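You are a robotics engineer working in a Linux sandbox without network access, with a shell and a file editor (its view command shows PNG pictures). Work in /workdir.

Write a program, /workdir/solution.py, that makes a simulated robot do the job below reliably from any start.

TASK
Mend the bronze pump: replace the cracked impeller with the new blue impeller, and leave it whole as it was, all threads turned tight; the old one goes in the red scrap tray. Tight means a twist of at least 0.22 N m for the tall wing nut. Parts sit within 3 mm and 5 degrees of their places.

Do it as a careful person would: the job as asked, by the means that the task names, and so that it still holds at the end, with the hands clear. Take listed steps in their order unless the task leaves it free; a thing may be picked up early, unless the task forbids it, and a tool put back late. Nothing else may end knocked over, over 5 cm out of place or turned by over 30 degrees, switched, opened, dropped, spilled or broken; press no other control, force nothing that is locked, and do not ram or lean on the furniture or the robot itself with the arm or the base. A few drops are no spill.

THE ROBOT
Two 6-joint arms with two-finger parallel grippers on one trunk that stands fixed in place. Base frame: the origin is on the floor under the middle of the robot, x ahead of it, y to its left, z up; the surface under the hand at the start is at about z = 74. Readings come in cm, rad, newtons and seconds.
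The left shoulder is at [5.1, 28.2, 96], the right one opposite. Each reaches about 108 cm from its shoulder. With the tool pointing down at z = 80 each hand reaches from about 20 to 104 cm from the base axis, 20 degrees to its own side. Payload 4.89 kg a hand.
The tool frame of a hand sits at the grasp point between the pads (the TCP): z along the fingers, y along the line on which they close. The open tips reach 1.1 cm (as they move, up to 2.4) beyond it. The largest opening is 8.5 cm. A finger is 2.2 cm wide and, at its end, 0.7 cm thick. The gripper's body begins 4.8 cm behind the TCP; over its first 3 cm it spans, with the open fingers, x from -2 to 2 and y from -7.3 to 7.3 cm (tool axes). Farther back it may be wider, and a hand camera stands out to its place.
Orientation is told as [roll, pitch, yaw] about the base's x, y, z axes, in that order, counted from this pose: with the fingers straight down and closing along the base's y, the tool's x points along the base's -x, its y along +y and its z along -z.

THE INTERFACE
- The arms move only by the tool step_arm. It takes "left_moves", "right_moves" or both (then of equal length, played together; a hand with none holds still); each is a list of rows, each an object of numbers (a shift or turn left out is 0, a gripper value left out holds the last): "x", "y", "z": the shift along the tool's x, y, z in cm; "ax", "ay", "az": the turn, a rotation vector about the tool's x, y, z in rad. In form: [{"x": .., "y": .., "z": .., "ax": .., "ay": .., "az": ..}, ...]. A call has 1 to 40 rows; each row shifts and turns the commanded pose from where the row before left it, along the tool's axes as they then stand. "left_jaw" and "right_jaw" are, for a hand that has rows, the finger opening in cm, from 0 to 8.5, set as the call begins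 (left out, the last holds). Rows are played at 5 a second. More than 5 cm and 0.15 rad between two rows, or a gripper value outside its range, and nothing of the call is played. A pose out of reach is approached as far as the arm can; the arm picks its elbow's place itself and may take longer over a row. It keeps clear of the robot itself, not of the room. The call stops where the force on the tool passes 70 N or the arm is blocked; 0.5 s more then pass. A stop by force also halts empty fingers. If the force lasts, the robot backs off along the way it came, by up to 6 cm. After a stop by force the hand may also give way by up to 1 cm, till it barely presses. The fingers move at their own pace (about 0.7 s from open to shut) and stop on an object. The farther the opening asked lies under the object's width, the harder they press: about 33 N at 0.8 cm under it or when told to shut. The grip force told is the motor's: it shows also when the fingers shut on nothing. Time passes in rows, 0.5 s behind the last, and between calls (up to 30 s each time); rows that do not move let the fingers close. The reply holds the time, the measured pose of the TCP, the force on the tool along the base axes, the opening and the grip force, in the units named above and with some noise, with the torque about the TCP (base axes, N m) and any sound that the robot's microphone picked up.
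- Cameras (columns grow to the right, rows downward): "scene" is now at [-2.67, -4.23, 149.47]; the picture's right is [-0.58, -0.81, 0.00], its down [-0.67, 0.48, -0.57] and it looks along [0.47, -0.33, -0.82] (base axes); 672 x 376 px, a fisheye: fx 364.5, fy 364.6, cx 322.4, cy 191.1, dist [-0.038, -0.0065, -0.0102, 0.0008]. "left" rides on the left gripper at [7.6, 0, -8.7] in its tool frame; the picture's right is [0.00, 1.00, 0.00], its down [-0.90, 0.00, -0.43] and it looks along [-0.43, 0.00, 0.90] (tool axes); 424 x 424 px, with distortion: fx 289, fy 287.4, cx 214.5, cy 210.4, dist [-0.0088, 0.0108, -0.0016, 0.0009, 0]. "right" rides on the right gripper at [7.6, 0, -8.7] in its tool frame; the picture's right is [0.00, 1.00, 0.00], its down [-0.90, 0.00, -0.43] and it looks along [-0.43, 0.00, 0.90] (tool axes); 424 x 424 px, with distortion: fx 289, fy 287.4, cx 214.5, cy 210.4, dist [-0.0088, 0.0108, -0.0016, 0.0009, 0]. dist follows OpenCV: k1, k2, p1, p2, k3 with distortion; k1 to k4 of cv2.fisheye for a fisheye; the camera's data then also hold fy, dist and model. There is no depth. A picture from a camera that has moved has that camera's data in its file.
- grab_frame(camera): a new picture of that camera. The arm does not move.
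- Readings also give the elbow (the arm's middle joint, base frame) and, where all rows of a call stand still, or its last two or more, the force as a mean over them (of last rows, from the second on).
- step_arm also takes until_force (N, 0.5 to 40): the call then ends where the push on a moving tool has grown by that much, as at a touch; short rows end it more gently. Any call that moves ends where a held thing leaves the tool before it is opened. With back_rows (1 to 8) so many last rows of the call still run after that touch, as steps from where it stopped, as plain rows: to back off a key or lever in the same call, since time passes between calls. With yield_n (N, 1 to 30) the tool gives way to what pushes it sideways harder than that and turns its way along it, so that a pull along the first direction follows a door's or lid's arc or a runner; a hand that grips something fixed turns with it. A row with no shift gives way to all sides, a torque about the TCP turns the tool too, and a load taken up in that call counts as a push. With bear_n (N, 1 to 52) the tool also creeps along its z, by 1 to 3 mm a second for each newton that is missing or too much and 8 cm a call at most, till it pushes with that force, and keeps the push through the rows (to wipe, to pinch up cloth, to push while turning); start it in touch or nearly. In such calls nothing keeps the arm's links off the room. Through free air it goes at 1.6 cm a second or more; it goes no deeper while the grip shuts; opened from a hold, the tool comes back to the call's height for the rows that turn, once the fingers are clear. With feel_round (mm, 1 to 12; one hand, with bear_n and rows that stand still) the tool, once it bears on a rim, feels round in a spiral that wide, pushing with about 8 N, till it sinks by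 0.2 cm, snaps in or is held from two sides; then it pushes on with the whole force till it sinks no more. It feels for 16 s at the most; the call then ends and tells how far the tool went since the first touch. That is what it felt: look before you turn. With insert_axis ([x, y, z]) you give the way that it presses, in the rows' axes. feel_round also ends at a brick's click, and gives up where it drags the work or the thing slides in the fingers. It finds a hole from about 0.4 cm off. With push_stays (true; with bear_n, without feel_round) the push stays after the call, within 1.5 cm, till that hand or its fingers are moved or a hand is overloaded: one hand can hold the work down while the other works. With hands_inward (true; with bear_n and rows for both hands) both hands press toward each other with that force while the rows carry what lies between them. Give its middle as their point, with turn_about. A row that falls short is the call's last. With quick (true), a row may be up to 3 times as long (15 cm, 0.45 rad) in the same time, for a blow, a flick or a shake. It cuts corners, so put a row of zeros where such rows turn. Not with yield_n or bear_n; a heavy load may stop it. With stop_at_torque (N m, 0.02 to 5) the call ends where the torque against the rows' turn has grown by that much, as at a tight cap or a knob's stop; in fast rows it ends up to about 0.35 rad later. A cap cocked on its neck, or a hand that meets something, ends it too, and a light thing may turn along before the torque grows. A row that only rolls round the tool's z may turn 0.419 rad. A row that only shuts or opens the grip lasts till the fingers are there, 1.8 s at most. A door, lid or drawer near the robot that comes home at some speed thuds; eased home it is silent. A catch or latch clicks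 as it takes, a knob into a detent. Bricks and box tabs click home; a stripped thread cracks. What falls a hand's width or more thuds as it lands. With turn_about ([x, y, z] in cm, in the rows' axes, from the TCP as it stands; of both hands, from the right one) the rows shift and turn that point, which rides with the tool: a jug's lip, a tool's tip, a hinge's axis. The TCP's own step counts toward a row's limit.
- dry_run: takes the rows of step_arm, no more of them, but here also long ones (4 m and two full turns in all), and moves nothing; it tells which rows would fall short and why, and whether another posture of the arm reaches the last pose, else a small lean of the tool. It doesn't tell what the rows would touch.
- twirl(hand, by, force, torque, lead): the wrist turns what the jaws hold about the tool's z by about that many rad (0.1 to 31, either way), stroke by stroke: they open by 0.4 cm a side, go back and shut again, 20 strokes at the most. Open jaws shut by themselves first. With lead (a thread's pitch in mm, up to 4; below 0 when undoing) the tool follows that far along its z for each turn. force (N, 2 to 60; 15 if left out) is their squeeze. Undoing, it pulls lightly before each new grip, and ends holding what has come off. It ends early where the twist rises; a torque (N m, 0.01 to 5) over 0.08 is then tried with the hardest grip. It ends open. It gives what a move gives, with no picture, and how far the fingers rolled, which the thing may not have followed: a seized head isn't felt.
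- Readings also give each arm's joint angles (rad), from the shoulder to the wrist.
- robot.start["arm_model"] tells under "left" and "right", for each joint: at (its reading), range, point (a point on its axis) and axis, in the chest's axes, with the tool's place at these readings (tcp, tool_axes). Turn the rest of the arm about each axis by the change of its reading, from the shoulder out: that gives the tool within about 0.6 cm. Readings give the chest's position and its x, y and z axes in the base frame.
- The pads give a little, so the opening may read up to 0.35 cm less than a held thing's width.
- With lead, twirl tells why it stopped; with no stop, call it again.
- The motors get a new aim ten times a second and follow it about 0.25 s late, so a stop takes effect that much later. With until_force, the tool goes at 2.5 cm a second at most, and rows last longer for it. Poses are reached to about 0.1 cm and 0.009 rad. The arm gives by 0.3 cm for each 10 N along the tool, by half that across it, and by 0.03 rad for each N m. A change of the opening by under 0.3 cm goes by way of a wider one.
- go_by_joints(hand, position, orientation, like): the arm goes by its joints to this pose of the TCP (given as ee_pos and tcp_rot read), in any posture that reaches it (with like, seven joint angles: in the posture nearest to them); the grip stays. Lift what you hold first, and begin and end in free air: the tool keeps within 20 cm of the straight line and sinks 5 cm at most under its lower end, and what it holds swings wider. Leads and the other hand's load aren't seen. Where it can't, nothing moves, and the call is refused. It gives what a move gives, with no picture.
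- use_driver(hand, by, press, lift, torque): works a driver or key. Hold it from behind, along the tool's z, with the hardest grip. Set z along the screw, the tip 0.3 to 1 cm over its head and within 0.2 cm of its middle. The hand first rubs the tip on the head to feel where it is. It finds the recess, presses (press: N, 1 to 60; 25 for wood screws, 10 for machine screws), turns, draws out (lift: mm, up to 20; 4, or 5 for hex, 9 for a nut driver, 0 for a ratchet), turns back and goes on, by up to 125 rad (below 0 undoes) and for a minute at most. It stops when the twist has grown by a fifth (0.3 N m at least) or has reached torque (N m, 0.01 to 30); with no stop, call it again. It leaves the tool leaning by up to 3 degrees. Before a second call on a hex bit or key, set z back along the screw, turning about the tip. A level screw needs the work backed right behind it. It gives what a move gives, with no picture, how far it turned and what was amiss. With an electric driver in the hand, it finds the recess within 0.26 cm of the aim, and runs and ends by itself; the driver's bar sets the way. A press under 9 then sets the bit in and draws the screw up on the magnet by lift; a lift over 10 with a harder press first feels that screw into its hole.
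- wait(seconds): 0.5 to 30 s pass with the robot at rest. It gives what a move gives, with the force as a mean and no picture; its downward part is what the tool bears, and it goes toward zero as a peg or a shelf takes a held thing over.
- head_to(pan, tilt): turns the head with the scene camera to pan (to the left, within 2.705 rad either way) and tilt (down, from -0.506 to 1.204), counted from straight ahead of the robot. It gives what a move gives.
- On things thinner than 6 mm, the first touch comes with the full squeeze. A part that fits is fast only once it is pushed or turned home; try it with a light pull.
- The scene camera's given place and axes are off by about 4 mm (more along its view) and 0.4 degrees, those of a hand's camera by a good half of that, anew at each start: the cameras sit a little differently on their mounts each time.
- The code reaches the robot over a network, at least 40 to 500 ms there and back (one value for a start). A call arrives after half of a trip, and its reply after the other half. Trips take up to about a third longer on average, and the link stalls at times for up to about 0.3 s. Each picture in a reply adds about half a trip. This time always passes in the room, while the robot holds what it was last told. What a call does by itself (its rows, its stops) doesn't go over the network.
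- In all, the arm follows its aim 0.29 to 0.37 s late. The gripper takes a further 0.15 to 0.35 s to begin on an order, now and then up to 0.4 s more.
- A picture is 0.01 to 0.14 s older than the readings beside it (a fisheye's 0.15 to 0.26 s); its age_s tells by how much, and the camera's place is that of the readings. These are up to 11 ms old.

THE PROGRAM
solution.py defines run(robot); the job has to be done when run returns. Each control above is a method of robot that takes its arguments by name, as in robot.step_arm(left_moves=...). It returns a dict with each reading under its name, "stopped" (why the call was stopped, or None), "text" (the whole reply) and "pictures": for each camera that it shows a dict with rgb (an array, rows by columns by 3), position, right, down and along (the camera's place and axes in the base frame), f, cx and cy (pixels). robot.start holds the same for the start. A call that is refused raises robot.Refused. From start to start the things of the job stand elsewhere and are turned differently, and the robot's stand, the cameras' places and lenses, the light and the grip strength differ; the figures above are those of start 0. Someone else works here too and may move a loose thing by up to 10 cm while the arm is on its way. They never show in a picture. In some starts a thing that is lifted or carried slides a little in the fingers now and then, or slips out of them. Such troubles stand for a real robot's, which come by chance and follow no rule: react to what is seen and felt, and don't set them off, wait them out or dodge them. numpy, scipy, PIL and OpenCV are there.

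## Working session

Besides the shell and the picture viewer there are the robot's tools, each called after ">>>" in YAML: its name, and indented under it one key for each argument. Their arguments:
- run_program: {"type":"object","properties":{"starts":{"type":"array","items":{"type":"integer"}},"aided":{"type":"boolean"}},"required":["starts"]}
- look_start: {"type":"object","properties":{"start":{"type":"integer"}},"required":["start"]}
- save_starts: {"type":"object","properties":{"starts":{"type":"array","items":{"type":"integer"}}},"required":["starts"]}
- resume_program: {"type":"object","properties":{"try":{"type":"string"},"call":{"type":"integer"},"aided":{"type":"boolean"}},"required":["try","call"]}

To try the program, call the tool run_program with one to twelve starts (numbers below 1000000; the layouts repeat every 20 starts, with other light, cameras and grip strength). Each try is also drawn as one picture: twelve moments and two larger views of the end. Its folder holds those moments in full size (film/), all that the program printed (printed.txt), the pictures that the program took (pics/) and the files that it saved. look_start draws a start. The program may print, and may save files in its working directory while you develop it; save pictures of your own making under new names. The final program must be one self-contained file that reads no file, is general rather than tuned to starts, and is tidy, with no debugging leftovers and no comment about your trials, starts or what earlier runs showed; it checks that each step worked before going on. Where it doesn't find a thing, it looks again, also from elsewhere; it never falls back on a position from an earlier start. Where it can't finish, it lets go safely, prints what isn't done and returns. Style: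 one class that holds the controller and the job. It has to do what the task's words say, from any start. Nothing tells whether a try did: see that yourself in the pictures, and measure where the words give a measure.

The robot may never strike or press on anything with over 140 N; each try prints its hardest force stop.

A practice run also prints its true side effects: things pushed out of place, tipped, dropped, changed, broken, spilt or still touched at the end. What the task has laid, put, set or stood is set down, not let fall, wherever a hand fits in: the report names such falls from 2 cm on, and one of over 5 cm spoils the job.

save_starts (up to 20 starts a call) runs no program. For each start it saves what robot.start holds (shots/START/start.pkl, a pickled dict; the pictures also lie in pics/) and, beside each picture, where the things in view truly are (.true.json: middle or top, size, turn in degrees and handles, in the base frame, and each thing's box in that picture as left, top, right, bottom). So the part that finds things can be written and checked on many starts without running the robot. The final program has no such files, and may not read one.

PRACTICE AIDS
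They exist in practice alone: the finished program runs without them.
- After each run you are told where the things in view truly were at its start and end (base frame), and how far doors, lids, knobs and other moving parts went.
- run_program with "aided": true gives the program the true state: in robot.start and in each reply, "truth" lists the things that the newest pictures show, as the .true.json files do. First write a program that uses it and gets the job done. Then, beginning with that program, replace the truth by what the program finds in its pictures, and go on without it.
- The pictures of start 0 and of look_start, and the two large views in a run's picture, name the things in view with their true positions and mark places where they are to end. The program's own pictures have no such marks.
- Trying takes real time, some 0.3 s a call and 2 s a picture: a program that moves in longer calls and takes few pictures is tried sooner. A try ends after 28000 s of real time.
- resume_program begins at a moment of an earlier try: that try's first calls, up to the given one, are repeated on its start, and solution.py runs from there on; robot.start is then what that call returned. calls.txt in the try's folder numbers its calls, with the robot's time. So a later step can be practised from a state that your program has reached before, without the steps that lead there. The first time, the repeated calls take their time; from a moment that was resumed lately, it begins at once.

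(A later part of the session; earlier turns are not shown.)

```bash
cd /workdir && cat src/b_see.py
```

```text
class PumpMender:
    """The arm's controller, the eyes and the job."""

    def __init__(self, robot):
        self.robot = robot
        self.state = robot.start
        self.table = TABLE_HEIGHT
        self.hand = None
        self.mounts = {}            # for each hand camera that has been calibrated: where it truly sits
        self.held = None            # the part in the fingers
        self.hold = None            # its frame in the tool's axes
        self.overview = None
        impeller, nut = impeller_model(), nut_model()
        self.pump = self.thing("pump", pump_model(), "brass", PI)
        self.tray = self.thing("scrap tray", tray_model(), "red", PI)
        self.leaflet = self.thing("leaflet", leaflet_model(), None, 2 * PI)
        self.cover = self.thing("cover", cover_model(), "brass", PI, KNOB, (0, 0, COVER_SEAT), [(PI, 0, 0)])
        self.old, self.new = (self.thing(name, impeller, colour, PI / 3, HUB, (0, 0, IMPELLER_SEAT),
                                         [(tilt, 0, -0.17) for tilt in (PI / 2, 2.36, PI)])
                              for name, colour in (("old impeller", "black"), ("new impeller", "blue")))
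        self.nuts = [self.thing(name, nut, None, PI, WING_TIPS, (x, 0, NUT_SEAT), [(0, 1.12, 0), (1.81, 0, 0)])
                     for name, x in (("first wing nut", STUD_OFFSET), ("second wing nut", -STUD_OFFSET))]
        self.parts = [self.cover, self.old, self.new] + self.nuts
        self.things = [self.pump, self.tray, self.leaflet] + self.parts
        for part in self.parts:
            part.fitted = part is not self.new

    @staticmethod
    def thing(name, shape, colour, period, grip=None, seat=(0, 0, 0), lying=()):
        """`period`: the turn after which it looks the same; `lying`: turns about x, y, z that it rests in when fallen.

        `frame` is where it is believed to be; a `fitted` part sits at `seat` in the pump's frame.
        `sure` is the least quality of a fit that is trusted; bare steel shows its edges poorly.
        """
        rests = [frame(turn=Rotation.from_euler("XYZ", turns).as_rotvec()) for turns in [(0, 0, 0), *lying]]
        return SimpleNamespace(name=name, shape=shape, colour=colour, period=period, rests=rests, seat=frame(seat),
                               grip=grip, sure=0.33 if colour else 0.13, frame=None, fitted=False, dropped=False)

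    def base(self, hand):
        """Where an arm's first axis stands."""
        return np.add(self.robot.start["arm_model"][hand]["point"][0][:2], self.robot.start["chest position"][:2])

    def stretch(self, points, hand=None):
        """How far an arm has to reach out to these points."""
        return norm(points[..., :2] - self.base(hand or self.hand), axis=-1)

    # ---------------------------------------------------------------- seeing

    def view_of(self, picture, camera):
        """A picture made ready for fitting."""
        left, _, right = np.linalg.svd(np.column_stack([picture[axis] for axis in ("right", "down", "along")]))
        told = frame(picture["position"])
        told[:3, :3] = left @ right
        rgb = np.asarray(picture["rgb"], np.float32)
        view = SimpleNamespace(lens=picture, told=told, frame=told @ self.mounts.get(camera, np.eye(4)), fields={},
                               size=np.array(rgb.shape[1::-1]), log=cv2.GaussianBlur(np.log(rgb + 20), (0, 0), 0.8),
                               tool=np.eye(4), hand=[], fingers=[], blank=np.zeros(rgb.shape[:2], bool))
        if camera != "scene":
            view.tool, view.hand = hand_frame(self.pose()), hand_solids(self.opening())[:4]
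            view.fingers = [faces_of(solid) for solid in view.hand]
        grey = rgb[(rgb.min(2) > 0.65 * rgb.max(2)) & (rgb.min(2) > 50)]
        white = np.median(grey, axis=0) if len(grey) else np.full(3, 128.0)
        red, green, blue = cv2.split(cv2.GaussianBlur(rgb / white.astype(np.float32), (0, 0), 0.8))
        view.colours = {"blue": (blue > 1.5 * red + 0.03) & (blue > 1.15 * green),
                        "red": (red > 1.6 * green + 0.05) & (red > 1.5 * blue) & (green < 1.5 * blue + 0.05),
                        "brass": (red > 1.5 * blue + 0.05) & (green > 1.3 * blue) & (red > green),
                        "black": np.maximum(red, blue) < 0.42}
        return view

    def look(self, camera=None):
        camera = camera or self.hand
        return self.view_of(self.robot.grab_frame(camera=camera)["pictures"][camera], camera)

    @staticmethod
    def pixels(view, points):
        """Where points, given in the camera's axes, show in the picture."""
        lens, k = view.lens, view.lens["dist"]
        depth = np.maximum(points[..., 2], 1e-3)
        x, y = points[..., 0] / depth, points[..., 1] / depth
        square = x * x + y * y + 1e-12
        if lens["model"] == "fisheye":
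            angle = np.arctan(np.sqrt(square))
            scale = angle * np.polyval([*k[3::-1], 1], angle * angle) / np.sqrt(square)
            x, y = x * scale, y * scale
        else:
            square = np.minimum(square, 2)
            scale = 1 + square * (k[0] + square * (k[1] + square * k[4])) + 2 * (k[2] * y + k[3] * x)
            x, y = x * scale + k[3] * square, y * scale + k[2] * square
        return np.stack([lens["f"] * x + lens["cx"], lens["fy"] * y + lens["cy"]], -1)

    def frame_of(self, thing):
        if thing is self.held:
            return hand_frame(self.pose()) @ self.hold
        if thing.fitted:
            return None if self.pump.frame is None else self.pump.frame @ thing.seat
        return thing.frame

    def edges_seen(self, view, thing, at, limit=2000):
        """The edges that a thing shows when at this frame: points and directions, and what share of them is in view."""
        riders = [part for part in self.parts if part.fitted and thing is self.pump]
        eye, shown, total = view.frame[:3, 3], [], 0
        for piece, offset in [(thing, np.eye(4))] + [(part, part.seat) for part in riders if part is self.cover]:
            edges = piece.shape.edges
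            sight = carry(inv(at @ offset), eye) - edges[:, :3]
            one, two = (sight * edges[:, 6:9]).sum(1) > 0, (sight * edges[:, 9:12]).sum(1) > 0
            edges = edges[(one != two) | (one & piece.shape.crisp)]
            shown.append(np.hstack([carry(offset, edges[:, :3]), edges[:, 3:6] @ offset[:3, :3].T]))
        edges = np.vstack(shown)
        edges = edges[np.unique(np.linspace(0, len(edges) - 1, limit).astype(int))]
        for piece, offset in [(thing, np.eye(4))] + [(part, part.seat) for part in riders]:
            if piece is thing or piece not in (self.old, self.new) or not self.cover.fitted:
                own = carry(inv(offset), edges[:, :3])
                edges = edges[~hidden_by(piece.shape.faces, own, carry(inv(at @ offset), eye))]
        total, points = len(edges), carry(at, edges[:, :3])
        where = self.pixels(view, carry(inv(view.frame), points))
        open_to_view = ((where > 4) & (where < view.size - 5)).all(1)
        open_to_view &= ~hidden_by(view.fingers, carry(inv(view.tool), points), carry(inv(view.tool), eye))
        for other in self.things:
            there = self.frame_of(other)
            if there is None or other is thing or any(other is part for part in riders):
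                continue
            sight = (points - eye) / norm(points - eye, axis=1, keepdims=True)
            near = norm(np.cross(sight, carry(there, other.shape.middle) - eye), axis=1) < other.shape.radius
            if near.any():
                open_to_view[near] &= ~hidden_by(other.shape.faces, carry(inv(there), points[near]),
                                                 carry(inv(there), eye))
        edges = edges[open_to_view]
        return edges[:, :3], edges[:, 3:], len(edges) / max(total, 1)

    def edge_pixels(self, view, at, points, directions):
        """Where edge points show in the picture, and the edges' unit directions there."""
        to_camera = inv(view.frame) @ at
        where = self.pixels(view, carry(to_camera, points))
        along = self.pixels(view, carry(to_camera, points + 0.02 * directions)) - where
        return where, along / (norm(along, axis=1, keepdims=True) + 1e-9)

    @staticmethod
    def edge_field(view, blur):
        """For each pixel a complex number: its size tells how plain an edge is there, its angle twice the edge's."""
        if blur not in view.fields:
            image = cv2.GaussianBlur(view.log, (0, 0), 0.3 * blur) if blur > 2 else view.log
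            across, down = (cv2.Sobel(image, cv2.CV_32F, *order, scale=1 / 8) for order in ((1, 0), (0, 1)))
            xx, yy, xy = (across * across).sum(2), (down * down).sum(2), (across * down).sum(2)
            field = np.dstack([yy - xx, -2 * xy]) / (xx + yy + 0.03 ** 2)[..., None] * ~view.blank[..., None]
            field = cv2.GaussianBlur(field, (0, 0), 0.45 * blur) if blur > 1 else field
            view.fields[blur] = np.pad(field[..., 0] + 1j * field[..., 1], 1)
        return view.fields[blur]

    def agreement(self, view, where, along, blur=1):
        """How well the picture's edges bear out the given ones, from -1 to 1."""
        column, row = (np.clip(where[..., i] + 1.5, 0, view.size[i] + 1).astype(int) for i in (0, 1))
        return (self.edge_field(view, blur)[row, column] @ (along[:, 0] - 1j * along[:, 1]) ** 2).real / len(along)

    def scan(self, view, thing, starts, spread):
        """The best match among the frames `starts`, each shifted over a level grid: (score, frame)."""
        pixel = norm(carry(starts[0], thing.shape.middle) - view.frame[:3, 3]) / view.lens["f"]
        step = max(min(thing.shape.radius / 16, 0.7), 1.2 * pixel)
        line = step * np.arange(-round(spread / step), round(spread / step) + 1)
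        shifts = np.array([(x, y, 0) for x in line for y in line])
        best = (-1, starts[0])
        for at in starts:
            points, directions, share = self.edges_seen(view, thing, at, limit=260)
            if len(points) < 20:
                continue
            _, along = self.edge_pixels(view, at, points, directions)
            moved = carry(inv(view.frame) @ at, points) + (shifts @ view.frame[:3, :3])[:, None]
            scores = self.agreement(view, self.pixels(view, moved.astype(np.float32)), along, round(step / pixel))
            score = scores.max() * min(1, share / 0.7)
            if score > best[0]:
                best = (score, frame(shifts[scores.argmax()]) @ at)
        return best

    def matches(self, view, thing, at, span):
        """For a thing's edge points, the nearest picture edge within `span` pixels: (points, pixels, normals, weights)."""
        points, directions, _ = self.edges_seen(view, thing, at)
        if len(points) == 0:
            return points, np.zeros((0, 2)), np.zeros((0, 2)), np.zeros(0)
        where, along = self.edge_pixels(view, at, points, directions)
        across = along[:, ::-1] * [-1, 1]
        offsets = np.arange(-span - 1, span + 1.01, 0.5)
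        probes = where[:, None] + offsets[:, None] * across[:, None]
        profile = sum(cv2.remap(view.log, (probes + side * along[:, None]).astype(np.float32), None, cv2.INTER_CUBIC,
                                borderMode=cv2.BORDER_REPLICATE) for side in (-1, 0, 1)) / 3
        slope = norm(profile[:, 2:] - profile[:, :-2], axis=2)
        before, here, after, offsets = slope[:, :-2], slope[:, 1:-1], slope[:, 2:], offsets[2:-2]
        merit = ((here > before) & (here >= after)) * np.sqrt(np.minimum(here, 0.4)) * np.exp(-(offsets / span) ** 2)
        peak = np.arange(len(points)), merit.argmax(1)
        before, here, after = before[peak], here[peak], after[peak]
        offset = offsets[peak[1]] + 0.25 * (before - after) / np.minimum(before - 2 * here + after, -1e-6)
        where = where + offset[:, None] * across
        column, row = np.clip(where.round().astype(int), 0, view.size - 1).T
        good = (merit[peak] > 0) & (here > 0.03) & ~view.blank[row, column]
        return points[good], where[good], across[good], np.minimum(here / 0.12, 1)[good]

    def refine(self, views, thing, at, freedom, spans=(5, 3, 2, 2), mount=None):
        """Fits a thing's frame, within the given freedom, to the views. Given a camera's mount, fits that too."""
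        freedom, camera_freedom = list(freedom), 0 if mount is None else 6
        for span in spans:
            found = [self.matches(view, thing, at, span) for view in views]

            def moved(steps):
                step = np.zeros(6)
                step[freedom] = steps[:len(freedom)]
                step[3:] /= thing.shape.radius
                correction = np.eye(4) if mount is None else frame(steps[-6:-3], steps[-3:] / 30)
                return nudged(at, step, thing.shape.middle), correction

            def misses(steps):
                there, correction = moved(steps)
                return np.concatenate([0.5 * steps] + [
                    ((self.pixels(view, carry(inv(view.frame @ correction) @ there, points)) - where) * across).sum(1)
                    * weight for view, (points, where, across, weight) in zip(views, found)])

            fit = least_squares(misses, np.zeros(len(freedom) + camera_freedom), loss="cauchy", f_scale=span / 4,
                                max_nfev=12)
            at, correction = moved(fit.x)
            if mount is not None:
                mount[:] = mount @ correction
                for view in views:
                    view.frame = view.told @ mount
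        return at

    def quality(self, view, thing, at, enough=0.35):
        """How sure it is that the view shows the thing at this frame, from 0 to 1; `enough` of it must be in view."""
        points, directions, share = self.edges_seen(view, thing, at)
        if len(points) < 20:
            return 0.0
        where, along = self.edge_pixels(view, at, points, directions)
        score = self.agreement(view, where, along) * min(1, share / enough)
        if thing.colour:
            inside = cv2.fillConvexPoly(np.zeros(view.size[::-1], np.uint8), cv2.convexHull(where.astype(np.int32)), 1)
            score *= min(1, view.colours[thing.colour][inside > 0].mean() / 0.15)
        return score

    def blank_known(self, view, but):
        """Blanks the edges in a hand's view that the fingers and the known things account for."""
        blank = np.zeros(view.size[::-1], np.uint8)
        solid = [carry(view.tool, corners) for corners in view.hand]
        solid.append(carry(self.pump.frame, PUMP_LABEL))
        if self.leaflet.frame is not None:
            solid.append(carry(self.leaflet.frame, self.leaflet.shape.edges[:, :3]))
        for points in solid:
            seen = carry(inv(view.frame), points)
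            seen = seen[seen[:, 2] > 0.2 * norm(seen, axis=1)]
            if len(seen) > 2:
                cv2.fillConvexPoly(blank, cv2.convexHull(self.pixels(view, seen).astype(np.int32)), 1)
        blank[-25:] = 1
        blank = cv2.dilate(blank, np.ones((11, 11)))
        for other in self.things:
            there = self.frame_of(other)
            if other is not but and there is not None:
                points, directions, _ = self.edges_seen(view, other, there)
                ends = [self.pixels(view, carry(inv(view.frame) @ there, points + side * directions))
                        for side in (-0.15, 0.15)]
                cv2.polylines(blank, list(np.stack(ends, 1).round().astype(np.int32)), False, 1, 4)
        view.blank, view.fields = blank > 0, {}

    def resting(self, thing, spot, rest):
        """The frames of a thing that rests in this way on a level, with its middle over `spot`, a point of the level."""
        period = thing.period if abs(rest[2, 2]) > 0.999 else 2 * PI
        frames = [frame(turn=(0, 0, yaw)) @ rest for yaw in np.arange(0, period - 0.01, PI / 24)]
        return [frame(spot - np.r_[carry(at, thing.shape.middle)[:2], carry(at, thing.shape.corners)[:, 2].min()]) @ at
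                for at in frames]

    def supports(self, thing, near, radius):
        """Points round `near` that a thing may rest on: of the table, the tray, the pump's plate and its top."""
        line = np.arange(-radius, radius, min(thing.shape.radius / 4, radius / 8))
        points = np.stack(np.meshgrid(line + near[0], line + near[1], self.table), -1).reshape(-1, 3)
        points = points[(points[:, 0] > 20) & (np.minimum(*(self.stretch(points, hand) for hand in HANDS)) < REACH + 8)]
        if not thing.grip or self.pump.frame is None:
            return points
        on_pump = np.abs(carry(inv(self.pump.frame), points))
        points[(on_pump[:, :2] < (7.5, 5.5)).all(1), 2] += PLATE_TOP
        if self.tray.frame is not None:
            points[(np.abs(carry(inv(self.tray.frame), points))[:, :2] < (5.2, 6.2)).all(1), 2] += TRAY_FLOOR
        top = points[(on_pump[:, :2] / (5.8, 4.2)) ** 2 @ (1, 1) < 1] * [1, 1, 0]
        points = np.vstack([points[norm(on_pump[:, :2], axis=1) > 3],
                            top + [0, 0, self.table + (NUT_SEAT if self.cover.fitted else COVER_SEAT)]])
        for other in self.parts:
            if other.shape is thing.shape and other is not thing and self.frame_of(other) is not None:
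                points = points[norm(points - self.frame_of(other)[:3, 3], axis=1) > thing.shape.radius]
        return points

    def likely_spots(self, views, thing, points, count):
        """Those of the points, best first, over which the views show a patch of the thing's size and colour."""
        merit = np.zeros(len(points))
        for view in views:
            seen = carry(inv(view.frame), points + [0, 0, thing.shape.middle[2]])
            where, radii = self.pixels(view, seen), thing.shape.radius * view.lens["f"] / norm(seen, axis=1)
            mask = np.abs(self.edge_field(view, 1))[1:-1, 1:-1]
            if thing.colour:
                mask = view.colours[thing.colour] * (cv2.dilate(mask, np.ones((15, 15))) > 0.5)
            sums = cv2.integral(mask.astype(np.float64))

            def within(scale):
                low, high = (np.clip(where + side * scale * radii[:, None], 0, view.size).astype(int) for side in (-1, 1))
                return (sums[high[:, 1], high[:, 0]] - sums[low[:, 1], high[:, 0]] - sums[high[:, 1], low[:, 0]]
                        + sums[low[:, 1], low[:, 0]]) / (2 * radii) ** 2

            patch = 3 * within(0.4) + within(0.7) - (within(1.5) - within(1.0))
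            merit += np.sqrt(patch.clip(0)) * (seen[:, 2] > 0.4 * norm(seen, axis=1))
        spots = []
        for index in np.argsort(-merit)[:(merit > 0.14).sum()]:
            if len(spots) < count and all(norm(points[index] - spot) > thing.shape.radius for spot in spots):
                spots.append(points[index])
        return spots

    def search(self, views, thing, near=(60, 0), radius=100, count=8, fallen=False):
        """The frame round `near` at which the views show a thing best: (quality, frame)."""
        def rated(at, doubt):
            return np.mean(sorted(self.quality(view, thing, at, enough=0.8) for view in views)[-2:]) - doubt, at

        found = [(0.0, None)]
        for spot in self.likely_spots(views, thing, self.supports(thing, near, radius), count):
            for rest in thing.rests if fallen else thing.rests[:1]:
                for view in views[-2:]:
                    _, at = self.scan(view, thing, self.resting(thing, spot, rest), 1 + thing.shape.radius / 3)
                    found.append(rated(self.refine(views, thing, at, ON_LEVEL), 0.01 * tilt_of(rest)))
        found.sort(key=lambda entry: -entry[0])
        if fallen:
            found += [rated(self.refine(views, thing, at, FREE, (7, 5, 3, 2, 2)), 0.06 + 0.01 * tilt_of(at))
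                      for _, at in found[:6] if at is not None]
        return max(found, key=lambda entry: entry[0])
```

```bash
cd /workdir && cat src/c_move.py src/d_find.py
```

```text
    # ---------------------------------------------------------------- moving

    def read(self, name):
        return np.array(self.state[f"{self.hand}_{name}"], float)

    def pose(self):
        return np.r_[self.read("ee_pos"), self.read("tcp_rot")]

    def opening(self):
        return float(np.clip(self.read("grip_width"), 0, 8.5))

    def play(self, rows, jaw=None, **options):
        """Plays rows of [shift, turn] in the tool's axes. Gives the reason if they were stopped."""
        if jaw is not None:
            options[f"{self.hand}_jaw"] = float(jaw)
        moves = [dict(zip(("x", "y", "z", "ax", "ay", "az"), map(float, row))) for row in rows]
        for first in range(0, len(moves), 40):
            self.state = self.robot.step_arm(**{f"{self.hand}_moves": moves[first:first + 40]}, **options)
            stopped, part = self.state["stopped"], self.held
            if part and ("left the tool" in (stopped or "") or self.opening() < part.grip.width - 0.6):
                part.frame, part.dropped, self.held = self.frame_of(part), True, None
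                raise RuntimeError(f"the {part.name} slipped out of the fingers")
            if stopped:
                return stopped
        return None

    def rows_to(self, *goals, pace=2.8, eased=True):
        """Rows from the measured pose through the goals, `pace` cm long on average."""
        poses = [self.pose()]
        for goal in goals:
            start, change = poses[-1], goal - poses[-1]
            count = int(max(norm(change[:3]) / pace, np.abs(change[3:]).sum() / 0.09)) + 1
            shares = np.arange(1, count + 1) / count
            poses += [start + change * share for share in ((1 - np.cos(PI * shares)) / 2 if eased else shares)]
        steps = [inv(hand_frame(a)) @ hand_frame(b) for a, b in zip(poses, poses[1:])]
        return [np.r_[step[:3, 3], Rotation.from_matrix(step[:3, :3]).as_rotvec()] for step in steps]

    def move(self, *goals, jaw=None, pace=2.8):
        """Through free air."""
        stopped = self.play(self.rows_to(*goals, pace=pace) + [STILL], jaw)
        miss = np.abs(self.pose() - goals[-1])
        if stopped or miss[:3].max() > 0.8 or miss[3:].max() > 0.05:
            raise RuntimeError(f"the hand didn't get to {goals[-1].round(1)}: {stopped or 'it fell short'}")

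    def settle(self, goal):
        """Takes out what a move has left over."""
        miss = np.abs(self.pose() - goal)
        if miss[:3].max() > 0.12 or miss[3:].max() > 0.02:
            self.move(goal, pace=0.5)

    def feel_to(self, goal, force=3.0, pace=0.12):
        """Goes straight toward a pose till the push has grown by `force`. Tells whether it touched."""
        return self.play(self.rows_to(goal, pace=pace, eased=False) + [STILL], until_force=force) is not None

    def set_jaw(self, opening):
        self.play([STILL] * 4, opening)

    def gap(self, pose, opening, but=None):
        """How near the hand at this pose, with what it holds, comes to the table and the known things."""
        tool, solids = hand_frame(pose), hand_solids(opening)
        faces, points = [faces_of(solid) for solid in solids], np.vstack(solids)
        own = [(faces, points, tool)]
        if self.held:
            own.append((self.held.shape.faces, self.held.shape.edges[::15, :3], tool @ self.hold))
        least = min(carry(at, points)[:, 2].min() for _, points, at in own) - self.table
        for thing in self.things:
            there = self.frame_of(thing)
            if there is None or thing is self.held or thing is but or norm(there[:2, 3] - pose[:2]) > thing.shape.radius + 22:
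                continue
            for faces, points, at in own:
                least = min(least, distance_to(thing.shape.faces, carry(inv(there) @ at, points)).min(),
                            distance_to(faces, carry(inv(at) @ there, thing.shape.edges[::7, :3])).min())
        return least

    def travel(self, goal, jaw=None):
        """Up, across and down to a pose, no higher than it takes to clear the things on the way."""
        start, opening = self.pose(), max(self.opening(), jaw or 0)
        if self.stretch(goal) > REACH + 2:
            raise RuntimeError(f"{goal[:3].round(1)} is out of the {self.hand} arm's reach")
        height = max(start[Z], goal[Z])
        margin = min(1.0, self.gap(goal, opening) - 0.1) if goal[Z] >= start[Z] - 0.5 else 1.0
        steps = 2 + int(norm(goal[:2] - start[:2]) / 1.5 + np.abs(goal - start)[3:].sum() / 0.25)
        for pose in np.linspace(start, goal, steps):
            while height < self.table + SAFE_HEIGHT and self.gap(pose + UP * (height - pose[Z]), opening) < margin:
                height += 0.5
        corners = [self.within_reach(end + UP * (height - end[Z])) for end in (start, goal) if height - end[Z] > 0.3]
        self.move(*corners, goal, jaw=jaw)

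    def within_reach(self, pose):
        """A high pose, drawn in as far as the arm needs."""
        base, limit = self.base(self.hand), REACH + 2 - 0.4 * max(0, pose[Z] - 88)
        return np.r_[base + (pose[:2] - base) * min(1, limit / self.stretch(pose)), pose[2:]]

    def viewpoint(self, point, distance, yaw=0.0, pitch=0.0):
        """The hand's pose, within reach and clear of things, that has a point in the middle of its picture."""
        pose = np.array([0, 0, 0, 0, pitch, yaw])
        pose[:3] = point - carry(hand_frame(pose), CAMERA_PLACE + distance * CAMERA_ALONG)
        pose = self.within_reach(pose)
        if pose[Z] < self.table + SAFE_HEIGHT and self.gap(pose, 8.5) < 1:
            return self.viewpoint(point, distance + 2, yaw, pitch)
        return pose

    def withdraw(self):
        """Takes the hand up and aside, clear of the work."""
        high = np.r_[self.pose()[:2], max(self.pose()[Z], self.table + SAFE_HEIGHT), 0, 0, 0]
        base = self.base(self.hand)
        self.move(self.within_reach(high), np.r_[base + [42, np.sign(base[1]) * -4], high[2:]])

    def use(self, hand):
        """Lets this hand work; the other one keeps out of its way."""
        if hand != self.hand:
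            self.hand = HANDS[hand == "left"]
            self.withdraw()
            self.hand = hand

    def hand_for(self, *points):
        """The hand to reach all these points with: the one at work if it can, else the one that has it easier."""
        need = {hand: max(self.stretch(point, hand) for point in points) for hand in HANDS}
        return self.hand if self.hand and need[self.hand] < REACH else min(HANDS, key=need.get)

    # ---------------------------------------------------------------- finding

    def believe(self, thing, at):
        if thing is self.held:
            self.hold = inv(hand_frame(self.pose())) @ at
        elif thing.fitted:
            thing.seat = inv(self.pump.frame) @ at
        else:
            thing.frame = at

    def track(self, view, thing, spread=1.5, freedom=ON_LEVEL):
        """Measures a thing anew near where it is believed to be. Tells whether it is there."""
        at = self.frame_of(thing)
        if spread:
            turns = np.arange(-thing.period / 2, thing.period / 2, PI / 24) if thing.grip else (-0.1, 0, 0.1)
            _, at = self.scan(view, thing, [nudged(at, [0, 0, 0, 0, 0, turn], thing.shape.middle) for turn in turns],
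                              spread)
        at = self.refine([view], thing, at, freedom)
        there = self.quality(view, thing, at) > thing.sure
        if there:
            self.believe(thing, at)
        return there

    def middle_of(self, thing):
        return carry(self.frame_of(thing), thing.shape.middle)

    def spot(self, thing):
        """A first, rough place for a thing, from the scene camera; the head looks round if need be."""
        best = (0.0, None)
        for pan, tilt in ((None, None), (0.0, 0.9), (0.6, 0.9), (-0.6, 0.9)):
            if pan is not None:
                self.state = self.robot.head_to(pan=pan, tilt=tilt)
                self.state = self.robot.wait(seconds=0.5)
            if pan is not None or self.overview is None:
                self.overview = self.look("scene")
            best = max(best, self.search([self.overview], thing), key=lambda entry: entry[0])
            if best[0] > (0.3 if thing.grip else 0.58):
                break
        thing.frame = best[1]
        return thing.frame is not None

    def spot_leaflet(self):
        """Notes the leaflet, if one stands behind the pump, so as to keep clear of it."""
        behind = self.pump.frame[:3, 3] + [26, 0, 0]
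        self.leaflet.frame = None
        _, at = self.scan(self.overview, self.leaflet, [frame(behind, (0, 0, yaw)) for yaw in np.arange(-8, 9) * 0.04], 21)
        at = self.refine([self.overview], self.leaflet, at, ON_LEVEL)
        if self.quality(self.overview, self.leaflet, at) > self.leaflet.sure:
            self.leaflet.frame = at

    def outlooks(self, near):
        """Pairs of high poses to look for a lost thing from: at where it was, then all round."""
        for shift in ((0, 0), (6, 0), (-14, 0), (0, 18), (0, -18), (-18, 22), (-18, -22), (12, 14), (12, -14)):
            point = np.r_[near[:2] + shift, self.table + 2]
            yield [self.viewpoint(point, 31, yaw) for yaw in ((0.6, -0.6) if shift != (6, 0) else (-1.7, 1.7))]

    def hunt(self, thing, outlook):
        """The frame at which two views agree that a thing is, if any."""
        views, found = [], [(thing.sure, None)]
        for pose in outlook:
            self.travel(pose, jaw=8.5)
            views.append(self.look())
        self.track(views[-1], self.pump)
        for view in views:
            for level in (self.table, self.table + COVER_SEAT):
                for quality, at in self.search(view, thing, (0,) + thing.lying, level)[:3]:
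                    at = self.refine(views, thing, at, FREE, (6, 4, 3, 2, 2))
                    found.append((min(self.quality(each, thing, at) for each in views) - 0.03 * tilt_of(at), at))
        return max(found, key=lambda entry: entry[0])[1]

    def inspect(self, thing):
        """Brings the camera over where a thing is believed to be and measures it. Tells whether it is there."""
        for _ in range(3):
            believed = self.middle_of(thing)
            self.travel(self.viewpoint(believed, 18 if thing.grip else 26), jaw=thing.grip.open if thing.grip else 8.5)
            view = self.look()
            if thing.fitted and not self.track(view, self.pump):
                return False
            if not self.track(view, thing):
                return False
            if norm(self.middle_of(thing) - believed) < 1:
                break
        return True

    def locate(self, thing):
        """Finds a thing: where it was, or else by looking round for it."""
        if thing.fitted:
            if not self.inspect(thing):
                self.locate(self.pump)
                if not self.inspect(thing):
                    raise RuntimeError(f"the {thing.name} can't be made out on the pump")
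            return
        if thing.frame is None and not self.spot(thing):
            raise RuntimeError(f"the {thing.name} is nowhere to be seen")
        last = thing.frame
        if not thing.dropped and self.inspect(thing):
            return
        for outlook in self.outlooks(last[:3, 3]):
            thing.frame = None
            thing.frame = self.hunt(thing, outlook)
            if thing.frame is not None and self.inspect(thing):
                thing.dropped = False
                return
        thing.frame = last
        raise RuntimeError(f"the {thing.name} is not found")

    def calibrate(self):
        """Measures where the hand's camera truly sits, and the table's height, from several views of the pump."""
        self.mounts.pop(self.hand, None)
        self.move(self.pose() + UP * max(0.1, self.table + SAFE_HEIGHT - self.pose()[Z]))
        self.travel(self.viewpoint(self.middle_of(self.pump), 40), jaw=8.5)
        quality, at = self.search([self.look()], self.pump, self.pump.frame[:2, 3], 20)
        if quality < 0.45:
            self.pump.frame = self.overview = None
            raise RuntimeError("the pump is not where it seemed to be")
        mount, views = np.eye(4), []
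        if not self.mounts:
            error = self.pump.frame[:3, 3] - at[:3, 3]
            for thing in self.things:
                if thing.frame is not None:
                    thing.frame = frame(-error) @ thing.frame
        self.pump.frame = at
        for distance, yaw, pitch in ((27, 0, 0), (22, 1.3, -0.2), (21, 0, -0.5), (22, -1.3, -0.2), (20, 0, 0.1)):
            self.travel(self.viewpoint(carry(at, np.array([0, 0, 5.0])), distance, yaw, pitch))
            views.append(self.look())
            views[-1].frame = views[-1].told @ mount
            at = self.refine(views, self.pump, at, ON_LEVEL, (9, 5, 3), mount)
        self.pump.frame = self.refine(views, self.pump, at, UPRIGHT, (3, 2, 2), mount)
        if min(self.quality(view, self.pump, self.pump.frame) for view in views) < 0.45:
            raise RuntimeError("the views of the pump don't agree")
        self.mounts[self.hand], self.table = mount, self.pump.frame[2, 3]
        for thing in self.things:
            if thing.frame is not None and len(self.mounts) == 1:
                thing.frame[2, 3] = self.table
```

```bash
cd /workdir && cat src/e_handle.py src/f_job.py src/z_run.py
```

```text
    # ---------------------------------------------------------------- handling

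    def grip_pose(self, part, grip, yaw=0.0):
        """The hand's pose for taking an upright part, with room round the fingers and as near to `yaw` as may be."""
        at = self.frame_of(part)
        yaws = yaw + np.arange(-6, 7) * PI / 12 if grip.yaw is None else yaw_of(at) + grip.yaw + np.arange(-2, 3) * PI
        poses = [np.r_[carry(at, np.array([0, 0, grip.height])), 0, 0, option]
                 for option in sorted(yaws, key=lambda option: abs(option - yaw)) if abs(option) < 2.0]
        for pose in poses:
            if part.fitted or self.gap(pose, grip.open, but=part) > 0.3:
                return pose
        return max(poses, key=lambda pose: self.gap(pose, grip.open, but=part))

    def reach_round(self, part, yaw=0.0):
        """Brings the open fingers round a located part and makes sure that it is still there."""
        goal = self.grip_pose(part, part.grip, yaw)
        self.travel(goal + 3 * UP, jaw=part.grip.open)
        if self.feel_to(goal, force=4, pace=0.4):
            raise RuntimeError(f"the fingers met something on their way to the {part.name}")
        if not self.track(self.look(), part, spread=0):
            raise RuntimeError(f"the {part.name} is no longer between the fingers")
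        self.settle(self.grip_pose(part, part.grip, goal[YAW]))

    def take(self, part):
        """Notes that a grasped part now goes with the hand."""
        self.hold = inv(hand_frame(self.pose())) @ self.frame_of(part)
        self.hold[Y, 3] = 0
        self.held, part.fitted = part, False

    def release(self, height, fitted=False):
        """Lets go of a part that stands at this height."""
        part, at = self.held, self.frame_of(self.held)
        self.held, part.fitted = None, fitted
        self.believe(part, frame((*at[:2, 3], height), (0, 0, yaw_of(at))))
        self.set_jaw(part.grip.open)
        self.move(self.pose() + 4 * UP)

    def check_hold(self, view):
        """Measures how the held part sits in the fingers. Tells whether it has slid there."""
        part, believed = self.held, self.frame_of(self.held)
        level = self.refine([view], part, believed, ON_LEVEL, (6, 4, 2, 2))
        free = self.refine([view], part, level, FREE, (6, 4, 2, 2))
        tipped = self.quality(view, part, free) > self.quality(view, part, level) + 0.12
        self.believe(part, free if tipped else level)
        return tipped or norm(level[:3, 3] - believed[:3, 3]) > 0.3

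    def carrying_pose(self, at, yaw=0.0):
        """The hand's pose that puts the held part at a frame, or at one that is alike, with the yaw nearest to `yaw`."""
        turns = np.arange(0, 2 * PI - 0.01, self.held.period)
        poses = [hand_pose(at @ frame(turn=(0, 0, turn)) @ inv(self.hold)) for turn in turns]
        return min(poses, key=lambda pose: abs(pose[YAW] - yaw))

    def level_frame(self, x, y, z, yaw=0.0):
        """An upright frame for the held part, turned so that the hand has this yaw."""
        return frame((x, y, z), (0, 0, yaw + yaw_of(hand_frame(np.zeros(6)) @ self.hold)))

    def free_spot(self):
        """The nearest bare patch of table for the held part, on the robot's side of the pump."""
        part, line = self.held, np.arange(-26.0, 26.1)
        spots = np.stack(np.meshgrid(line[line < 3], line), -1).reshape(-1, 2) + self.pump.frame[:2, 3]
        spots = spots[self.stretch(spots) < REACH - 6]
        for other in self.things:
            if other is not part and not other.fitted and other.frame is not None:
                outline = faces_of(carry(other.frame, other.shape.corners)[:, :2])
                spots = spots[distance_to([outline], spots) > part.shape.radius + 3]
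        busy = (np.abs(self.edge_field(self.overview, 1))[1:-1, 1:-1] > 0.5) | np.any(
            list(self.overview.colours.values()), axis=0)
        patch = np.vstack([ring(share * (part.shape.radius + 1), self.table) for share in (0.3, 0.65, 1)])
        for spot in spots[np.argsort(norm(spots - self.pose()[:2], axis=1))]:
            where = self.pixels(self.overview, carry(inv(self.overview.frame), patch + [*spot, 0]))
            column, row = np.clip(where.astype(int), 0, self.overview.size - 1).T
            at = self.level_frame(*spot, self.table)
            if busy[row, column].mean() < 0.03 and self.gap(self.carrying_pose(at) + 1.2 * UP, 6.0) > 1.0:
                return at
        raise RuntimeError(f"there is no free place for the {part.name}")

    def lower_onto(self, at):
        """Lowers the held part, from just above a frame, till it stands there."""
        goal = self.carrying_pose(at, self.pose()[YAW])
        if self.pose()[Z] > goal[Z] + 0.9 and self.feel_to(goal + 0.7 * UP, force=4, pace=0.45):
            raise RuntimeError(f"the {self.held.name} met something on its way down")
        if not self.feel_to(goal - 0.6 * UP) or self.pose()[Z] > goal[Z] + 0.6:
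            raise RuntimeError(f"the {self.held.name} didn't come to stand where it should")

    def park(self):
        """Sets the held part down on a free patch of the table."""
        at = self.free_spot()
        self.travel(self.carrying_pose(at) + 1.5 * UP)
        if self.check_hold(self.look()):
            self.move(self.carrying_pose(at) + 1.5 * UP)
        self.lower_onto(at)
        self.release(self.table)

    def pick(self, part, yaw=0.0):
        """Finds a part and takes it."""
        self.locate(part)
        if tilt_of(self.frame_of(part)) > 0.3:
            raise RuntimeError(f"the {part.name} has fallen over")
        if part is self.new:
            yaw = wrap(yaw_of(part.frame) - yaw_of(self.pump.frame @ part.seat), part.period)
        self.reach_round(part, yaw)
        self.set_jaw(part.grip.shut)
        if abs(self.opening() - part.grip.width) > 0.35:
            raise RuntimeError(f"the fingers missed the {part.name}")
        self.take(part)

    def offer(self, entry, yaw=0.0):
        """Holds the held part true over its seat, with its foot just above the height `entry` of the pump.

        Gives the hand's pose for the part seated.
        """
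        part = self.held
        lift = (entry + 0.8 - part.seat[Z, 3]) * UP
        self.travel(self.carrying_pose(self.pump.frame @ part.seat, yaw) + lift)
        for _ in range(4):
            view = self.look()
            slid = self.check_hold(view)
            if not self.track(view, self.pump, spread=0):
                raise RuntimeError("the pump is no longer under the hand")
            goal = self.carrying_pose(self.pump.frame @ part.seat, self.pose()[YAW])
            far = norm((goal + lift - self.pose())[:3]) > 0.4
            self.settle(goal + lift)
            if not slid and not far:
                return goal
        raise RuntimeError(f"the {part.name} doesn't keep still in the fingers")

    # ---------------------------------------------------------------- threads

    def roll(self, yaw, jaw, rise=0.0, pace=0.39, **options):
        """Sets the jaw, then rolls the hand to a yaw while it rises by so much."""
        turn = yaw - self.pose()[YAW]
        count = int(abs(turn) / pace) + 1
        return self.play([STILL] * 4 + [np.array([0, 0, -rise, 0, 0, -turn]) / count] * count, jaw, **options)

    def over_stud(self, nut, height, yaw):
        return np.r_[carry(self.pump.frame, nut.seat[:3, 3] + [0, 0, height]), 0, 0, yaw]

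    def spin(self, nut, grip, way, **options):
        """One stroke on a nut: the open hand swings back, takes it and turns it up (1) or down (-1) its thread."""
        start = wrap(yaw_of(self.frame_of(nut)) + grip.yaw + 0.4 * way, PI) - 0.4 * way
        self.roll(start, grip.open)
        self.settle(self.over_stud(nut, grip.height, start))
        start, lead = self.pose()[YAW], THREAD_PITCH / (2 * PI)
        stopped = self.roll(way * SWING, grip.shut, lead * (way * SWING - start), **options)
        pried = np.arcsin(np.clip((self.opening() - grip.width) / 2.4, 0, 1)) if grip is WING_FLATS else 0
        turned = self.pose()[YAW] - start - way * pried
        nut.seat = nudged(nut.seat, [0, 0, lead * turned, 0, 0, turned])
        if not stopped and abs(self.opening() - grip.width) > 0.3:
            raise RuntimeError(f"the fingers lost the wings of the {nut.name}")
        return stopped

    def lift_off(self, nut):
        """Pulls lightly on the nut in the fingers. Tells whether it came off its stud."""
        foot = self.pose()[Z] - nut.grip.height - self.table
        self.play([-0.1 * UP] * int((STUD_TOP + 0.6 - foot) / 0.1) + [STILL], until_force=5)
        return self.pose()[Z] - nut.grip.height - self.table > STUD_TOP + 0.3

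    def leave_nut(self):
        self.set_jaw(WING_TIPS.open)
        self.move(self.pose() + 4 * UP)

    def unscrew(self, nut):
        """Ends with the nut in the fingers, clear of its stud."""
        self.locate(nut)
        self.reach_round(nut)
        for _ in range(20):
            near_top = nut.seat[Z, 3] > THREAD_TOP - 2 * THREAD_PITCH
            if self.spin(nut, WING_TIPS if near_top else WING_FLATS, 1, stop_at_torque=0.9):
                raise RuntimeError(f"the {nut.name} doesn't turn")
            if near_top:
                self.take(nut)
                self.hold[:3, 3] = 0, 0, nut.grip.height
                if self.lift_off(nut):
                    return
                self.held, nut.fitted = None, True
        raise RuntimeError(f"the {nut.name} doesn't come off")

    def start_thread(self, nut):
        """Sets a nut on its stud and turns it till the thread holds it."""
        self.pick(nut)
        stud = nut.seat[:2, 3].copy()
        for _ in range(3):
            nut.seat = frame((*stud, THREAD_TOP), (0, 0, SWING + nut.grip.yaw - yaw_of(self.pump.frame)))
            entered = self.offer(STUD_TOP, SWING)
            if not self.feel_to(entered - 0.5 * UP):
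                raise RuntimeError(f"the {nut.name} missed its stud")
            if self.pose()[Z] > entered[Z] + 0.22:
                self.play([STILL] * 2, bear_n=6, feel_round=5)
            self.roll(-SWING, None, pace=0.25, bear_n=4)
            self.play([-0.12 * UP])
            if not self.lift_off(nut):
                turned = yaw_of(self.frame_of(nut)) - yaw_of(self.pump.frame)
                nut.seat = frame((*stud, THREAD_TOP - THREAD_PITCH / 2), (0, 0, turned))
                self.held, nut.fitted = None, True
                return
        raise RuntimeError(f"the {nut.name} doesn't take the thread")

    # ---------------------------------------------------------------- the job

    def survey(self):
        for thing in (self.pump, self.tray, self.new):
            if thing.frame is None and not self.spot(thing):
                raise RuntimeError(f"the {thing.name} is nowhere to be seen")
        self.spot_leaflet()
        self.use(self.hand_for(*(thing.frame[:3, 3] for thing in (self.pump, self.tray, self.new))))
        self.calibrate()

    def take_off(self, part):
        if part.fitted and part is not self.cover:
            self.unscrew(part)
        else:
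            self.pick(part)
            if self.feel_to(self.pose() + 2.2 * UP, force=15, pace=0.45):
                raise RuntimeError(f"the {part.name} is stuck")
        self.park()

    def scrap(self):
        self.locate(self.tray)
        self.pick(self.old)
        self.new.seat = frame((0, 0, IMPELLER_SEAT), (0, 0, yaw_of(self.old.seat)))
        if self.feel_to(self.pose() + 3.6 * UP, force=25, pace=0.45):
            raise RuntimeError("the old impeller is stuck")
        self.travel(self.carrying_pose(self.level_frame(*self.tray.frame[:2, 3], self.table + 4.2)))
        view = self.look()
        self.check_hold(view)
        if not self.track(view, self.tray):
            raise RuntimeError("the scrap tray is no longer under the hand")
        at = self.level_frame(*self.tray.frame[:2, 3], self.table + TRAY_FLOOR)
        self.move(self.carrying_pose(at) + 3.8 * UP)
        self.lower_onto(at)
        self.release(at[Z, 3])

    def press_home(self, seated, entry):
        """Lowers the held part over its shaft or studs, rocking it where it sticks. Tells whether it got home."""
        self.feel_to(seated - 0.4 * UP, force=5, pace=0.2)
        rock = np.array([0, 0, 0, 0, 0, 0.05])
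        for push in (12, 12, 18, 24, 24):
            before = self.pose()[Z]
            if before < seated[Z] + 0.15 and self.read("force")[Z] > 6:
                break
            give = hand_frame(self.pose())[:3, :3].T @ (0.02 * self.read("force") * [1, 1, 0])
            self.play([np.r_[give, 0, 0, 0]] + [rock, -rock, -rock, rock] * 3, bear_n=push)
            if self.pose()[Z] > before - 0.05:
                break
        return self.pose()[Z] < seated[Z] + 0.15

    def seat(self, part, entry):
        self.pick(part)
        part.seat = frame((0, 0, IMPELLER_SEAT if part is self.new else COVER_SEAT), (0, 0, yaw_of(part.seat)))
        for _ in range(3):
            seated = self.offer(entry)
            if self.press_home(seated, entry):
                return self.release(self.table + part.seat[Z, 3], fitted=True)
            self.feel_to(self.pose() + (seated[Z] + entry + 0.8 - part.seat[Z, 3] - self.pose()[Z]) * UP, 20, 0.4)
        raise RuntimeError(f"the {part.name} doesn't go home")

    def screw_on(self, nut):
        if nut.fitted:
            self.locate(nut)
            self.reach_round(nut)
        else:
            self.start_thread(nut)
        for _ in range(20):
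            if self.spin(nut, WING_FLATS, -1, pace=0.25, stop_at_torque=SNUG):
                return self.leave_nut()
        raise RuntimeError(f"the {nut.name} doesn't run down")

    def tighten(self, nut):
        self.locate(nut)
        self.reach_round(nut)
        for _ in range(6):
            if self.spin(nut, WING_FLATS, -1, pace=0.1, stop_at_torque=TIGHTEN_TO):
                twist = abs(self.read("moment")[Z])
                print(f"The {nut.name} holds a twist of {twist:.2f} N m.")
                return self.leave_nut()
        raise RuntimeError(f"the {nut.name} doesn't get tight")

    def recover(self):
        """Gets the hand free and empty after a setback."""
        if self.held:
            self.feel_to(self.pose() + 3 * UP, force=25, pace=0.45)
            self.park()
        elif self.hand:
            self.set_jaw(min(8.5, self.opening() + 1.3))
            self.move(self.pose() + 5 * UP)

    def run(self):
        steps = [("find the pump, the tray and the new impeller", self.survey)]
        steps += [(f"take off the {part.name}", partial(self.take_off, part)) for part in self.nuts + [self.cover]]
        steps += [("put the old impeller in the scrap tray", self.scrap),
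                  ("fit the new impeller", partial(self.seat, self.new, SHAFT_TOP)),
                  ("put the cover back", partial(self.seat, self.cover, STUD_TOP))]
        steps += [(f"screw on the {nut.name}", partial(self.screw_on, nut)) for nut in self.nuts]
        steps += [(f"tighten the {nut.name}", partial(self.tighten, nut)) for nut in self.nuts]
        for index, (name, step) in enumerate(steps):
            if not self.attempt(name, step):
                print("Not done:", "; ".join(name for name, _ in steps[index:]))
                break
        else:
            print("The pump is mended.")
        self.withdraw()

    def attempt(self, name, step, tries=3):
        for again in range(tries):
            try:
                if again:
                    self.recover()
                step()
                return True
            except (RuntimeError, self.robot.Refused) as setback:
                print(f"While trying to {name}: {setback}")
        return False


def run(robot):
    PumpMender(robot).run()
```

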